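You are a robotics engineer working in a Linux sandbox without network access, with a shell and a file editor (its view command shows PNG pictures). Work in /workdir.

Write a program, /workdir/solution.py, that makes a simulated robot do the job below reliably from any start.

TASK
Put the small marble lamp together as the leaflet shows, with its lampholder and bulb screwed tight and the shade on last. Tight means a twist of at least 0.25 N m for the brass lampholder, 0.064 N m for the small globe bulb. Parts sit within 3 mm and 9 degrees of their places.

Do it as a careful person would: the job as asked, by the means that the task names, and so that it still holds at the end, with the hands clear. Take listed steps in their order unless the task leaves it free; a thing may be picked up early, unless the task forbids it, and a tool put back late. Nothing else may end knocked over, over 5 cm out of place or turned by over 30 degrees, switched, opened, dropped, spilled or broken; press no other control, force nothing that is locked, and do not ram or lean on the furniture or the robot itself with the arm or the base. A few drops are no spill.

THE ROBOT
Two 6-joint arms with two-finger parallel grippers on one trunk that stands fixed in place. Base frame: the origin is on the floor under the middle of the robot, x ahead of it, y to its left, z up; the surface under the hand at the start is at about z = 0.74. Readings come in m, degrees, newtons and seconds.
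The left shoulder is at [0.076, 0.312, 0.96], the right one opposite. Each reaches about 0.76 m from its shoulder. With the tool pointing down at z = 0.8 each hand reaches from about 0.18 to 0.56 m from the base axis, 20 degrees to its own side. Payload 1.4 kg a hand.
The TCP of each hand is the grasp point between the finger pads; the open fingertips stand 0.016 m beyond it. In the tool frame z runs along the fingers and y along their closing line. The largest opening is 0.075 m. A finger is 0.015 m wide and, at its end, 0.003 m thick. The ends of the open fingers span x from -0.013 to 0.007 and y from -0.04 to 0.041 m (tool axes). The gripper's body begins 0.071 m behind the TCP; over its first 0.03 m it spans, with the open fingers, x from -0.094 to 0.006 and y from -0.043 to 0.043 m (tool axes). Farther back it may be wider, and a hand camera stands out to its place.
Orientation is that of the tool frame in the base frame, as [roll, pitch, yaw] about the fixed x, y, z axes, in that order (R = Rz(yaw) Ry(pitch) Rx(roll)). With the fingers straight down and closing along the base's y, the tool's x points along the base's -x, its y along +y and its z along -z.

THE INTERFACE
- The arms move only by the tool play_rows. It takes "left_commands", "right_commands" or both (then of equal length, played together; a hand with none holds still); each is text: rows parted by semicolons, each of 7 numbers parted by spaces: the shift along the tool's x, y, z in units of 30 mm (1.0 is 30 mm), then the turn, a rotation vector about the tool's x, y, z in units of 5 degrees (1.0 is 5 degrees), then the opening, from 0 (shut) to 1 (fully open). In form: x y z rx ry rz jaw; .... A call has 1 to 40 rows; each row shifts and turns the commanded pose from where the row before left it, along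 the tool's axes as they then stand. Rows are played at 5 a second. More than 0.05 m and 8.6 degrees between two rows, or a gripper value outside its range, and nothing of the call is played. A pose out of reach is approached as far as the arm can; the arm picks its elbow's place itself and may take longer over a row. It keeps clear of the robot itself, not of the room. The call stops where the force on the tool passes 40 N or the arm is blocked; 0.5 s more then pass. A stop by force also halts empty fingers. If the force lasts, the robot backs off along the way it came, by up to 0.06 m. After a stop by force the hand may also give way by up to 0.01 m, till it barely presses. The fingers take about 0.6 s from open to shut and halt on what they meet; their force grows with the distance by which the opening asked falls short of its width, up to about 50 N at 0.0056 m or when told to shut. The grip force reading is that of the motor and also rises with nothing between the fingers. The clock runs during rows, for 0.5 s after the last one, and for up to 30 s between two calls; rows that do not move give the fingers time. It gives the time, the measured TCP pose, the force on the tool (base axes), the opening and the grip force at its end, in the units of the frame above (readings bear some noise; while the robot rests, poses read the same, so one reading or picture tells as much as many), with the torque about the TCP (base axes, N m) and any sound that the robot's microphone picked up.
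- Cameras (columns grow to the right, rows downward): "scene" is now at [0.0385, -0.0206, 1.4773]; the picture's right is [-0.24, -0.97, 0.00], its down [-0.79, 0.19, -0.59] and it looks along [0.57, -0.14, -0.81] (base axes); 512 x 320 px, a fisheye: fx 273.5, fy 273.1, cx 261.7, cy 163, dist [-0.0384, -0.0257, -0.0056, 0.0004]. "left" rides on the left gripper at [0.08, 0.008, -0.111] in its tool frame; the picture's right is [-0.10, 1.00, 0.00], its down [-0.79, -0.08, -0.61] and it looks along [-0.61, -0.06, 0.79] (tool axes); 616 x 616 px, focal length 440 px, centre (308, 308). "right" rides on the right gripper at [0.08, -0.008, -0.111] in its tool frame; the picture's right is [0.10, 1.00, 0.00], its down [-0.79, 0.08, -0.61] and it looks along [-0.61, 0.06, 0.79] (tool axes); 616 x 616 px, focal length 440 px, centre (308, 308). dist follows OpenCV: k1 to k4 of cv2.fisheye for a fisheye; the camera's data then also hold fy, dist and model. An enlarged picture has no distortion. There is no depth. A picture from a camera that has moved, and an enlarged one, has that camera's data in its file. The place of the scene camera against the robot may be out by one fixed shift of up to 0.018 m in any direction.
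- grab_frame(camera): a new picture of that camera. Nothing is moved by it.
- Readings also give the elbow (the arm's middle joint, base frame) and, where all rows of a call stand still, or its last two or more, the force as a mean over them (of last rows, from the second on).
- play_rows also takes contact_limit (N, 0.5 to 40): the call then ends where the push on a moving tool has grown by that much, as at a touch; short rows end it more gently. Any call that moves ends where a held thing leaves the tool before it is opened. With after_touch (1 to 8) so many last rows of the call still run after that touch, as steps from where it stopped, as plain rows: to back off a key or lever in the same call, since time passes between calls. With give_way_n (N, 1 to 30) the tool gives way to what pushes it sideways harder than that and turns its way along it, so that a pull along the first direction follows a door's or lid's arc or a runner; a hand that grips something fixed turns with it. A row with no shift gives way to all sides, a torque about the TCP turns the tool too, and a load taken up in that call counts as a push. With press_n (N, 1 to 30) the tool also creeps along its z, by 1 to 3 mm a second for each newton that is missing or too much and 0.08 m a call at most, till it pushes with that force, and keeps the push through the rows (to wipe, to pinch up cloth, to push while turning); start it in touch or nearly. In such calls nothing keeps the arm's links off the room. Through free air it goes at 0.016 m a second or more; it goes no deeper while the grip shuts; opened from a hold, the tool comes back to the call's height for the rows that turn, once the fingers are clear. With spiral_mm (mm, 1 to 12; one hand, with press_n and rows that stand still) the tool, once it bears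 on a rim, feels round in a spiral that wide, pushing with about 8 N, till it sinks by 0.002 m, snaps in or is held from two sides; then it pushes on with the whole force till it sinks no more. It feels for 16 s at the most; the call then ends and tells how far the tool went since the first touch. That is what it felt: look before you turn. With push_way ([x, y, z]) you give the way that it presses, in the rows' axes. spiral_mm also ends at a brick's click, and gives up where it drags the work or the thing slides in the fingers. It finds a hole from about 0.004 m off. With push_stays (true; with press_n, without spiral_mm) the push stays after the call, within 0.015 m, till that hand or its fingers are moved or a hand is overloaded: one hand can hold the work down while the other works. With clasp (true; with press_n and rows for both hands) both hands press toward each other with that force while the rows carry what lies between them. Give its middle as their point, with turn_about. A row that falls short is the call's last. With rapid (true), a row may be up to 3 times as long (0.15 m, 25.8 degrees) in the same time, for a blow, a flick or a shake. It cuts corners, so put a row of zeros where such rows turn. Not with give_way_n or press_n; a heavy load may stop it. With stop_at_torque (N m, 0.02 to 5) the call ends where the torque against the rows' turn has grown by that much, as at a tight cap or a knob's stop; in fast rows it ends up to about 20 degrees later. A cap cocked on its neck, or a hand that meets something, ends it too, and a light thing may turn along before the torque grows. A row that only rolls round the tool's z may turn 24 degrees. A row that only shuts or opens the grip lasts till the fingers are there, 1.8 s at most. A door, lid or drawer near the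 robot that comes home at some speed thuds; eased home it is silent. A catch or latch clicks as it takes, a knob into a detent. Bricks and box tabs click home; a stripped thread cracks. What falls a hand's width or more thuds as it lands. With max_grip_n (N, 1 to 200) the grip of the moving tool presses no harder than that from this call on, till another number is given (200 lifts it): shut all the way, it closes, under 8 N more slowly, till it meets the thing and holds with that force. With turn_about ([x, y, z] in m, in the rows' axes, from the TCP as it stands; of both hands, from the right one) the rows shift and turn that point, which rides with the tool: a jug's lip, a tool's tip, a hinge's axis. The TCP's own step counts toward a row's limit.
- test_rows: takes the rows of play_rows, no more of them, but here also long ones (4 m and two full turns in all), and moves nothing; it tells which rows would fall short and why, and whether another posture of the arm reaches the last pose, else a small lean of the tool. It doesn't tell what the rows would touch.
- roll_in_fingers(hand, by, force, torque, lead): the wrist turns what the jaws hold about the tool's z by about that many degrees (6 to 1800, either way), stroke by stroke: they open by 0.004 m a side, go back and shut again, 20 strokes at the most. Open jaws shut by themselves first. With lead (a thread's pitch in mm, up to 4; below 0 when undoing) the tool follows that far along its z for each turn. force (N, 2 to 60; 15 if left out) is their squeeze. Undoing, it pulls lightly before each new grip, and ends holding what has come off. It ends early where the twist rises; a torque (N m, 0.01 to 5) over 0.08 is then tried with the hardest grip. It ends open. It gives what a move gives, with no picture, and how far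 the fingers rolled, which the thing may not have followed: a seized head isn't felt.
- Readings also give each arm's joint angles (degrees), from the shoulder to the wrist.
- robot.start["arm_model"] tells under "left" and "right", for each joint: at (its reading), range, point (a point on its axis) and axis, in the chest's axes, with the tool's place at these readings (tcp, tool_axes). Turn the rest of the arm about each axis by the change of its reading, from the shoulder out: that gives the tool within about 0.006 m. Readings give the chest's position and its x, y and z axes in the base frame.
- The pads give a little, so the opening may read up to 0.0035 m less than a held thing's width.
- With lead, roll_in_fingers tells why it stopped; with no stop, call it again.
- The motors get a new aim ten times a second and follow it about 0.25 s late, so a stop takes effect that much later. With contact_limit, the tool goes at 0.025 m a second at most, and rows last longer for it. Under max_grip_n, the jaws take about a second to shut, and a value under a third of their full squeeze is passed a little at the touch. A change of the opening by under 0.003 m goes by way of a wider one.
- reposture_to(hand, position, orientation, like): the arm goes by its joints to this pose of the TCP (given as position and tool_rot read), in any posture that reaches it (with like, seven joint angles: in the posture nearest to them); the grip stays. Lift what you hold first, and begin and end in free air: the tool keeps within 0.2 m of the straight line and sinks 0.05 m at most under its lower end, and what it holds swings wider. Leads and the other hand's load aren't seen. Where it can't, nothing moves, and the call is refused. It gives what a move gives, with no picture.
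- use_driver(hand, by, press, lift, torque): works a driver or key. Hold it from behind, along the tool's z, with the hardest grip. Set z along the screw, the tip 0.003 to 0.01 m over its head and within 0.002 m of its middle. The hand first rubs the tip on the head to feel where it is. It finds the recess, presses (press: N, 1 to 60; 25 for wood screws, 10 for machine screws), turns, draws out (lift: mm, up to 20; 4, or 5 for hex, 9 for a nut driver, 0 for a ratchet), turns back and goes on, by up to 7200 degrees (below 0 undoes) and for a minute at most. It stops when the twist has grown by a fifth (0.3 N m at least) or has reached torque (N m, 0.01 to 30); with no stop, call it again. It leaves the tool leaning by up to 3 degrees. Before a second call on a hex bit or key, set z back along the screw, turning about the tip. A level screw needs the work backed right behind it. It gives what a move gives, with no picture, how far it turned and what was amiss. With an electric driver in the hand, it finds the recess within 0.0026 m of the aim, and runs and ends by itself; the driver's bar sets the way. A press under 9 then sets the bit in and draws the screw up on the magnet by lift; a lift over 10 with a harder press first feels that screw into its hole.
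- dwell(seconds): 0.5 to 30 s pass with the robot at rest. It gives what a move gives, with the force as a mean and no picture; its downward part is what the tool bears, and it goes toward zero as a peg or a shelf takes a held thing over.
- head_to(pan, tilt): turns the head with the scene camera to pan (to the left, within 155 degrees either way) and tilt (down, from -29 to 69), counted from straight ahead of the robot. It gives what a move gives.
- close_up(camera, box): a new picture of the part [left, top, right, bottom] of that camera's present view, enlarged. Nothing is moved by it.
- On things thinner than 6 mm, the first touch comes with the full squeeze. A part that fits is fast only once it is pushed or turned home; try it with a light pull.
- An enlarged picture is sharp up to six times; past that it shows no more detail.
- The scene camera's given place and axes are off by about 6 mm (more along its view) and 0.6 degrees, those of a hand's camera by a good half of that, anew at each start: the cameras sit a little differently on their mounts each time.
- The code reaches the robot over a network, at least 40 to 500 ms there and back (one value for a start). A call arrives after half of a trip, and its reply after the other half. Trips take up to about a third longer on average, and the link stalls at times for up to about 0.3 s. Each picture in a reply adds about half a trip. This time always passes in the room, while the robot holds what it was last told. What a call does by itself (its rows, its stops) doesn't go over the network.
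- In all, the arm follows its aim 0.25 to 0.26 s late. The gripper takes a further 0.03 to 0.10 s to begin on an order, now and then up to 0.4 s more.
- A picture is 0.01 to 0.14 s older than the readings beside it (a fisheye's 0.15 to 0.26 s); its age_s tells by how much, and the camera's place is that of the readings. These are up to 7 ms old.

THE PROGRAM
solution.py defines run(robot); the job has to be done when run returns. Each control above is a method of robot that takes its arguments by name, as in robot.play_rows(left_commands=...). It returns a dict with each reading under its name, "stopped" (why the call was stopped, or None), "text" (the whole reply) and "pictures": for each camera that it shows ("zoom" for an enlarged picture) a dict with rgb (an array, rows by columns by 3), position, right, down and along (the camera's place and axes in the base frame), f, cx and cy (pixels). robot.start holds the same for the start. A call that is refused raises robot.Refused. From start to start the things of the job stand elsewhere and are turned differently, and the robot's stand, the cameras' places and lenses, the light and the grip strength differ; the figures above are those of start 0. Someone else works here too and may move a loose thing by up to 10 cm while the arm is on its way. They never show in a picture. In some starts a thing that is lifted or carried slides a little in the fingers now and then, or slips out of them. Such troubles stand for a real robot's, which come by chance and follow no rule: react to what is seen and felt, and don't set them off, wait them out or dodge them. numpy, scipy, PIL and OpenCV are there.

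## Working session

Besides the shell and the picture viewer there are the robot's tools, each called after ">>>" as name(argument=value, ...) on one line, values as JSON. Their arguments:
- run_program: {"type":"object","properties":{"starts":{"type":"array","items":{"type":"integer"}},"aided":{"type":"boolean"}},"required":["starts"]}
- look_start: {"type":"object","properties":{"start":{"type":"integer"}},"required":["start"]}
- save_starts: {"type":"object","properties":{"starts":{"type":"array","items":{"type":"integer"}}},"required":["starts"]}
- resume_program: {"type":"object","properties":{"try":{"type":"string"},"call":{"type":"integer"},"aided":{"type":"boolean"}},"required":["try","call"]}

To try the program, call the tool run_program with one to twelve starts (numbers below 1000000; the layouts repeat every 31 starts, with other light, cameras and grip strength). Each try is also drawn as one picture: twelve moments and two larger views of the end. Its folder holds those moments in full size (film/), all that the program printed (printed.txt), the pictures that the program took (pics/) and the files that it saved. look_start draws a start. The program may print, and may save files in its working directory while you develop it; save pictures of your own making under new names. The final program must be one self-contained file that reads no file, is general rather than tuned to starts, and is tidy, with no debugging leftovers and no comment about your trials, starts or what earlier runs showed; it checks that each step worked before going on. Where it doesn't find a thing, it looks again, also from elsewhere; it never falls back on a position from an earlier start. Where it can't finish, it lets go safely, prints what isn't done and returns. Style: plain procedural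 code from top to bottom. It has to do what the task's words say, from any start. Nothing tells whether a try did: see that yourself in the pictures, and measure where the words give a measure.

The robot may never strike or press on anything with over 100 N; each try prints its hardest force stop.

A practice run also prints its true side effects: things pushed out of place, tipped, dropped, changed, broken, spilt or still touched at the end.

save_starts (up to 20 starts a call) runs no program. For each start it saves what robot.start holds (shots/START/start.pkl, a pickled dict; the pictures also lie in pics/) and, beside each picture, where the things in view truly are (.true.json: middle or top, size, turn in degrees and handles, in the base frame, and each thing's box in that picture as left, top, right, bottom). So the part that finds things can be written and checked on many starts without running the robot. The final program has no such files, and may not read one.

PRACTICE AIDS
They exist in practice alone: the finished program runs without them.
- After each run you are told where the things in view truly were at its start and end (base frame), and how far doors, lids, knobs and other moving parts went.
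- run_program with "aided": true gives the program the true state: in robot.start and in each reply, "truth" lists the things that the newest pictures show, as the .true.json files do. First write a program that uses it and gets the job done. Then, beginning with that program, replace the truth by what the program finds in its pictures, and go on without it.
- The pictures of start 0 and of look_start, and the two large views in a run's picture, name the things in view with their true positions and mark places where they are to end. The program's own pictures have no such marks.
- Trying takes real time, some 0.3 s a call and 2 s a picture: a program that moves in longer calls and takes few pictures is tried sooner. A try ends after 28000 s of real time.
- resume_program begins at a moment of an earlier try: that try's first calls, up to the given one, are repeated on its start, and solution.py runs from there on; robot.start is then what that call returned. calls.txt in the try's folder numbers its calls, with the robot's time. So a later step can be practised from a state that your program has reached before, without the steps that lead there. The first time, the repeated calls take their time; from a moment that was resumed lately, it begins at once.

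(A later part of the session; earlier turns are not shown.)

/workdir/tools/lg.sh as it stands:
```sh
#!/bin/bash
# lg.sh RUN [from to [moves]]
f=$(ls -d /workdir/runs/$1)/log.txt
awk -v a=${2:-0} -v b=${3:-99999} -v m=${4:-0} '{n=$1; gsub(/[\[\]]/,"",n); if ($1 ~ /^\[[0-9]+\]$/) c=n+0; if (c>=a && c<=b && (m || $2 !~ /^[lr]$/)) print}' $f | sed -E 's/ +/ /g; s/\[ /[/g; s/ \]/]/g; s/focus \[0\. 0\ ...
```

```bash
cd /workdir; grep -E "TROUBLE|MOVED|spokes|screwed|holder \[" runs/050_start26/log.txt | cut -c1-220; tools/lg.sh 050_start26 740 810 1 | grep -v "^\[[0-9]*\] \(leaflet\|foot\|tray\|ring\|bulb\|flared\|band\) " | cut -c1-230
```

```text
[12] spokes -1.8 -> -56.8  TRUE [0.29, -0.449, 0.785] yaw 94.0 tilt 0 z [0.74, 0.83] diff [-0.3 -0.7  0. ]
[286]    ** MOVED small linen lampshade [0.33, -0.514, 0.785] 94.0 0
[361]    ** MOVED brass lampholder [0.512, 0.077, 0.759] -137.0 0
[547] screwed 103 median 0.08 last [0.03, 0.34, 0.18, 0.22, 0.37, 0.29, 0.4, 0.53]
[579]    ** MOVED small globe bulb [0.514, -0.076, 0.772] 144.0 0
[719] screwed 75 median 0.06 last [0.03, 0.11, 0.08, 0.11, 0.15, 0.14, 0.31, 0.33]
[727] TROUBLE the shade isn't where it should be ['assemble', 'fit_part', 'take', 'check_look']
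[739] spokes -0.0 -> -56.0  TRUE [0.33, -0.514, 0.785] yaw 94.0 tilt 0 z [0.74, 0.83] diff [-0.8  0.3  0. ]
[758] spokes 120.1 -> 120.1  TRUE [0.353, 0.021, 1.071] yaw -94.0 tilt 1 z [1.023, 1.118] diff [-2.  -0.8 -1.3]
[762] spokes 120.1 -> 120.1  TRUE [0.357, 0.022, 1.056] yaw -95.0 tilt 1 z [1.009, 1.103] diff [-2.  -1.2 -0.7]
[804] spokes 120.1 -> 114.6  TRUE [0.354, 0.019, 0.978] yaw -95.0 tilt 0 z [0.933, 1.023] diff [ 0.2  0.4 -1.7]
[740] r t1059 n22 true [402.1 -526.2 877.] yaw -101.1 lag [-0. 0.4 1. -0.1 -0.2 -0.1] F [-0.1 0.3 0.4] T [-0.02 -0.05 -0.01] Tz -0.02 o 24.9 g 0.1 
[741] look right shade True [shade 0.73/142] tool [0.5 -0.1 -1.3 -0.7 0. -0.2] focus [-0.7 -1.8 0. 1.1] TRUE yaw 94.0 tilt 0 z [0.74 0.83] diff [-1.5 -1.4 0.]
[742] askew False [328.6 -509.8 742.6] yaw -53.6 lean 0.7 TRUE yaw 94.0 tilt 0 z [0.74 0.83] diff [-1. 3.8 2.6]
[743] look right shade True [shade 0.93/136] tool [0. -0.2 -0.2 0. 0.1 0.] focus [-0. 0.3 0. -0.1] TRUE yaw 94.0 tilt 0 z [0.74 0.83] diff [-1. 4. 2.6]
[744] r t1068 n1 true [403.9 -521.6 865.3] yaw -98.8 lag [1.3 -1. 3.4 -0.7 -0.5 -0.2] F [0. 0.4 1.1] T [-0.07 -0.02 -0.03] Tz 0.01 o 24.9 g 0.1 
[745] r t1069 n1 true [401.8 -519.7 862.7] yaw -98.3 lag [0.3 -0.3 2.9 -0.4 -0.4 0.2] F [-0.3 0.1 0.9] T [-0.03 -0.1 0.11] Tz 0.01 o 24.9 g 0.1 
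[746] r t1070 n1 true [402.6 -520. 850.6] yaw -98.5 lag [0.7 -0.2 2.8 -0.2 -0. 0.3] F [-0.1 0.3 1.2] T [0.03 0.02 0.02] Tz 0.05 o 24.9 g 0.0 
[747] r t1071 n1 true [403.3 -519.6 839.4] yaw -98.6 lag [1.3 0.3 3.5 -0.1 -0.4 0.3] F [-0.1 0.5 1.4] T [0.02 -0.04 0.05] Tz 0.03 o 24.9 g 0.1 
[748] r t1072 n1 true [402.1 -520.3 828.3] yaw -98.7 lag [0.5 0.1 3.4 -0. -0.5 0.2] F [-0.4 0. 1.2] T [0.09 -0.12 0.11] Tz -0.03 o 24.9 g 0.0 
[749] look right shade True [shade 0.88/173] tool [0.3 0.5 0.4 -0. 0.2 0.1] focus [-0.5 -0.8 -0. 0.2] TRUE yaw 94.0 tilt 0 z [0.74 0.83] diff [-1.5 3.2 2.6]
[750] r t1073 n1 true [403.3 -521.1 826.3] yaw -98.6 lag [1.6 -0.2 3.9 0.2 -0.5 0.1] F [-0.2 0.1 1.6] T [0.15 -0.05 0.03] Tz -0.02 o 24.9 g 0.0 
[751] r t1074 n1 true [402.2 -521. 825.4] yaw -98.6 lag [1.6 -0.4 3.4 -0.1 -0.2 -0.1] F [-0. 0.5 1.6] T [0.06 0.04 -0.07] Tz 0.02 o 24.9 g 0.0 
[752] r t1076 n2 true [401.2 -521.4 824.3] yaw -98.7 lag [0.6 -0.7 2.3 -0.1 -0.1 -0.1] F [-0.1 0.1 1.] T [0.05 0.01 -0.04] Tz -0.03 o 1.7 g 25.1 {max_grip_n: 25}
[753] r t1078 n3 true [401. -520.8 862.2] yaw -98.7 lag [-0.1 0.5 -2. -0.1 0. 0.] F [-0.1 -0. -1.] T [-0.12 0. 0.07] Tz -0.01 o 1.7 g 25.2 
[755] r t1089 n46 true [282.6 36.7 1108.2] yaw 74.6 lag [-0.9 -0.9 0.3 -0.1 -0. -0.1] F [-0.4 -0.1 0.3] T [-0.02 -0.06 -0.05] Tz 0.02 o 1.7 g 25.5 
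[757] look right foot True [foot 0.00/0 0.78/265 shade 0.94/167 0.89/95] tool [-2.2 1.2 -0.2 -0.1 0.2 0.1] focus [0. -0. 0. 0.] TRUE yaw -90.0 tilt 0 z [0.74 0.931] diff [-0.4 -0.6 36.5]
[757] held [350.8 20.8 1024.7] yaw 120.1 lean 0.8 in hand [0.2 0.1 0.3 -0.4 -0.6 0.1] to lamp [-3.8 1.5 284.7] TRUE yaw -94.0 tilt 1 z [1.023 1.118] diff [-2. -0.8 -1.3]
[758] spokes 120.1 -> 120.1 TRUE yaw -94.0 tilt 1 z [1.023 1.118] diff [-2. -0.8 -1.3]
[759] r t1091 n2 true [284.5 38.9 1092.8] yaw 74.5 lag [-0.5 0.2 0.4 -0.2 -0.2 -0.2] F [-0.5 0.2 0.3] T [-0.1 -0.1 -0.09] Tz -0.01 o 1.7 g 25.7 
[761] look right foot True [foot 0.00/0 0.81/263 shade 0.95/166 0.84/88] tool [-0.3 0.3 0.4 -0. 0.1 0.] focus [0. -0. 0. 0.] TRUE yaw -90.0 tilt 0 z [0.74 0.931] diff [-0.4 -0.6 36.5]
[761] held [355.1 20.6 1010.3] yaw 120.1 lean 0.2 in hand [0.2 0. 0.2 -0.1 0. -0.1] to lamp [0.4 1.3 270.3] TRUE yaw -95.0 tilt 1 z [1.009 1.103] diff [-2. -1.2 -0.7]
[762] spokes 120.1 -> 120.1 TRUE yaw -95.0 tilt 1 z [1.009 1.103] diff [-2. -1.2 -0.7]
[763] r t1094 n1 true [283.9 38.2 1090.1] yaw 74.5 lag [-0.6 0.5 -2.5 -0.2 0.1 0.] F [-0.2 0.6 -0.6] T [-0.07 -0.13 -0.1] Tz -0.02 o 1.7 g 25.3 
[764] r t1095 n1 true [283.8 38.7 1094.8] yaw 74.6 lag [-0.8 1.4 -0.4 -0.1 -0.2 0.3] F [-0.5 0.6 0.] T [-0.13 -0.13 -0.08] Tz 0.03 o 1.7 g 25.3 
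[765] r t1096 n1 true [285. 37.7 1094.8] yaw 74.4 lag [0.3 1.1 0.8 -0. -0.4 0.3] F [-0.2 0.2 0.3] T [-0.09 -0.06 -0.01] Tz -0.02 o 1.7 g 25.7 
[766] r t1096 n1 true [284.7 37.8 1093.5] yaw 74.0 lag [0.6 1.1 0.8 0.1 -0.1 -0.1] F [-0.1 0.2 0.2] T [-0.06 -0.02 -0.05] Tz -0.04 o 1.7 g 25.4 
[767] r t1097 n1 true [283.9 38.5 1088.9] yaw 74.4 lag [0.1 1.8 0.2 -0.2 -0. 0.1] F [-0.3 0.5 0.2] T [-0.17 -0.04 -0.07] Tz 0.02 o 1.7 g 25.3 
[768] r t1098 n1 true [284.2 37.2 1082.] yaw 74.4 lag [0.3 0.9 -2.7 -0.2 -0. 0.1] F [0.2 0.6 -0.9] T [-0.03 -0.07 -0.04] Tz -0.01 o 1.7 g 25.5 
[769] r t1099 n1 true [283.7 37.4 1078.9] yaw 74.4 lag [-0.1 0.8 -1.8 -0.2 -0.1 0.2] F [0. 0.4 -0.5] T [-0.06 -0.07 -0.03] Tz 0.02 o 1.7 g 24.9 
[770] r t1100 n1 true [283.5 37.3 1078.] yaw 74.4 lag [-0.4 0.4 -1.4 -0.2 -0.1 0.2] F [-0.1 0.3 -0.3] T [-0.06 -0.08 -0.03] Tz 0.01 o 1.7 g 25.8 
[771] r t1101 n1 true [284. 38.1 1071.] yaw 74.3 lag [-0.3 0.9 -1.4 -0.2 -0.1 0.2] F [-0.1 0.4 -0.3] T [-0.08 -0.07 -0.03] Tz 0.03 o 1.7 g 26.1 
[772] r t1102 n1 true [285.2 38.2 1063.9] yaw 74.4 lag [0.9 1.2 -1.4 -0.3 0. 0.2] F [0.3 0.3 -0.4] T [-0.09 -0. 0.02] Tz 0.03 o 1.7 g 25.6 
[773] r t1103 n1 true [284.4 38.2 1056.3] yaw 74.3 lag [0.7 1.5 -2.1 -0.2 -0. 0.2] F [0.3 0.6 -0.7] T [-0.07 -0.04 -0.01] Tz 0.0 o 1.7 g 25.4 
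[774] r t1104 n1 true [283.7 38.3 1048.5] yaw 74.5 lag [0.2 1.8 -1.8 -0.3 0.1 0.3] F [0.2 0.6 -0.6] T [-0.11 -0.02 -0.] Tz 0.02 o 1.7 g 25.9 
[775] r t1104 n1 true [283.8 37.7 1040.1] yaw 74.4 lag [0.1 1.4 -2.2 -0.4 0.1 0.3] F [0.2 0.6 -0.6] T [-0.12 -0.04 -0.01] Tz -0.06 o 1.7 g 25.3 
[776] r t1105 n1 true [284.1 38. 1033.2] yaw 74.4 lag [0.3 1.7 -1.1 -0.2 0. 0.4] F [0.2 0.4 -0.3] T [-0.12 0.01 0.03] Tz 0.05 o 1.7 g 25.1 
[777] r t1106 n1 true [284.1 37.1 1031.4] yaw 74.3 lag [0.4 0.9 5. 0.3 -0.5 0.2] F [-0.6 -0.5 1.6] T [-0.07 0.06 0.07] Tz -0.03 o 1.7 g 25.2 
[778] r t1107 n1 true [283.4 38.5 1030.1] yaw 74.1 lag [-0.2 1.8 11.7 0.9 -0.8 0.1] F [-1.9 -1.1 3.9] T [-0.16 0.06 0.02] Tz -0.07 o 1.7 g 25.8 
[779] r t1108 n1 true [283.4 37.9 1035.7] yaw 74.2 lag [-0. -0.6 0.6 -0.1 -0.2 0.] F [-0.1 -0.2 0.3] T [0. -0.03 0.02] Tz -0.02 o 1.7 g 26.1 
[780] r t1109 n1 true [284.1 36.7 1034.2] yaw 74.5 lag [-1. 0.1 -0.7 0. -0.2 0.1] F [-0.3 0.4 -0.2] T [-0.01 -0.13 -0.07] Tz 0.0 o 1.7 g 25.4 
[781] r t1110 n1 true [285.3 36.2 1035.6] yaw 74.4 lag [-0.7 0.3 -0.5 0.1 -0.3 0.1] F [-0.2 0.3 -0.2] T [0.02 -0.1 -0.04] Tz 0.0 o 1.7 g 26.0 
[782] r t1111 n1 true [285.7 36.4 1031.1] yaw 74.3 lag [-0.1 0.6 2.9 0.2 -0.4 0.1] F [-0.5 -0.2 1.] T [-0.05 -0.03 0.] Tz -0.01 o 1.7 g 25.4 
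[783] r t1112 n1 true [285.4 35.9 1030.6] yaw 74.3 lag [-0.1 0.2 10.5 0.7 -0.9 0.1] F [-1.6 -1.3 3.5] T [-0.08 0.04 0.08] Tz -0.07 o 1.7 g 25.7 
[784] r t1112 n1 true [283.5 35.8 1033.2] yaw 74.5 lag [-1.9 -0.1 -2.4 -0.2 0.2 0.1] F [-0.2 0.4 -0.7] T [0. -0.11 -0.06] Tz 0.02 o 1.7 g 25.7 
[785] r t1114 n1 true [286.8 40.3 1038.8] yaw 74.4 lag [0.2 -0.1 0.2 0.1 -0.2 0.2] F [0.2 -0.1 -0.] T [0.03 0.02 0.07] Tz 0.0 o 1.7 g 25.1 
[786] r t1114 n1 true [285. 40.2 1035.2] yaw 74.4 lag [0.5 -0.3 -1. 0. -0.3 0.2] F [0.3 0.1 -0.4] T [0.04 -0.06 0.04] Tz 0.01 o 1.7 g 25.4 
[787] r t1115 n1 true [286. 40.5 1030.7] yaw 74.2 lag [1.7 -0. 2.5 0.2 -0.6 0.1] F [0.1 -0.4 0.7] T [-0.01 0.02 0.07] Tz -0.09 o 1.7 g 25.8 
[788] r t1116 n1 true [284.3 40.8 1030.] yaw 74.2 lag [0.8 0.2 9.7 1. -1.2 -0.] F [-1.3 -1.1 3.] T [-0.02 -0.01 0.03] Tz -0.04 o 1.7 g 25.6 
[789] r t1117 n1 true [285.4 39.7 1033.4] yaw 74.1 lag [1.1 -1.1 -1.6 -0.2 0.1 -0.1] F [0.7 -0.2 -0.6] T [0.09 0.07 0.07] Tz -0.06 o 1.7 g 25.6 
[790] r t1118 n1 true [282.8 37.7 1035.9] yaw 74.4 lag [2.3 0.5 -1.4 -0.1 -0.4 -0.1] F [0.6 0.4 -0.7] T [-0.01 -0.03 -0.02] Tz 0.01 o 1.7 g 24.8 
[791] r t1119 n1 true [281.3 36.8 1036.4] yaw 74.3 lag [1.9 1. -0.7 0. -0.4 -0.2] F [0.3 0.5 -0.4] T [-0.05 -0.06 -0.08] Tz 0.01 o 1.7 g 25.4 
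[792] r t1120 n1 true [281.5 36.6 1029.9] yaw 74.3 lag [2. 1.2 0.8 0.1 -0.5 -0.2] F [0.2 0.3 0.] T [-0.06 -0.03 -0.06] Tz -0.01 o 1.7 g 25.4 
[793] r t1121 n1 true [280.9 36.6 1021.9] yaw 74.7 lag [1.3 1.5 0.8 -0. -0.5 0.2] F [-0. 0.3 0.2] T [-0.11 -0.05 -0.02] Tz -0.04 o 1.7 g 25.5 
[794] r t1122 n1 true [281.3 36.5 1020.8] yaw 74.6 lag [1.7 1.4 3.7 -0. -0.5 0.1] F [-0.3 -0.3 1.3] T [-0.15 0.04 0.03] Tz 0.0 o 1.7 g 25.7 
[795] r t1122 n1 true [281.3 36.5 1015.7] yaw 74.7 lag [1.7 1.5 2.7 -0.1 -0.5 0.2] F [-0.2 -0.1 0.9] T [-0.15 0.02 0.03] Tz 0.0 o 1.7 g 25.5 
[796] r t1123 n1 true [281.5 36.2 1015.1] yaw 74.7 lag [1.9 1.2 3.3 -0. -0.5 0.2] F [-0.1 -0.3 1.1] T [-0.12 0.06 0.07] Tz -0.02 o 1.7 g 25.5 
[797] r t1124 n1 true [281.7 35.9 1015.1] yaw 74.6 lag [0.1 -0.5 -0.2 -0. -0.1 -0.1] F [0. -0. -0.] T [0.02 -0.02 -0.01] Tz 0.0 o 1.7 g 25.5 
[798] r t1125 n2 true [282.6 35.6 1015.1] yaw 74.7 lag [1. -0.2 0. 0.1 -0.2 -0.] F [0.3 -0.1 -0.1] T [0.04 0.01 0.02] Tz -0.03 o 24.7 g 0.1 
[799] r t1127 n3 true [282.6 36. 1057.3] yaw 74.8 lag [0.9 0.3 -0.6 0.1 -0.2 0.1] F [0.3 0.1 -0.4] T [0.03 -0. 0.02] Tz -0.01 o 24.7 g 0.0 
[801] look right shade True [shade 0.79/148 0.83/117] tool [-0.8 -0.9 -0.4 0.1 -0.4 -0.] focus [-0.6 -0. -1.7 0.1] TRUE yaw -95.0 tilt 0 z [0.933 1.023] diff [0.2 0.4 -1.7]
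[803] r t1138 n44 true [172.2 -558.3 981.2] yaw -50.1 lag [0.9 1.3 1. -0.2 0. -0.1] F [0.8 0.8 0.5] T [-0.12 0.15 -0.08] Tz -0.01 o 24.7 g 0.0 
[804] spokes 120.1 -> 114.6 TRUE yaw -95.0 tilt 0 z [0.933 1.023] diff [0.2 0.4 -1.7]
[804] real 2111 routes 4
```

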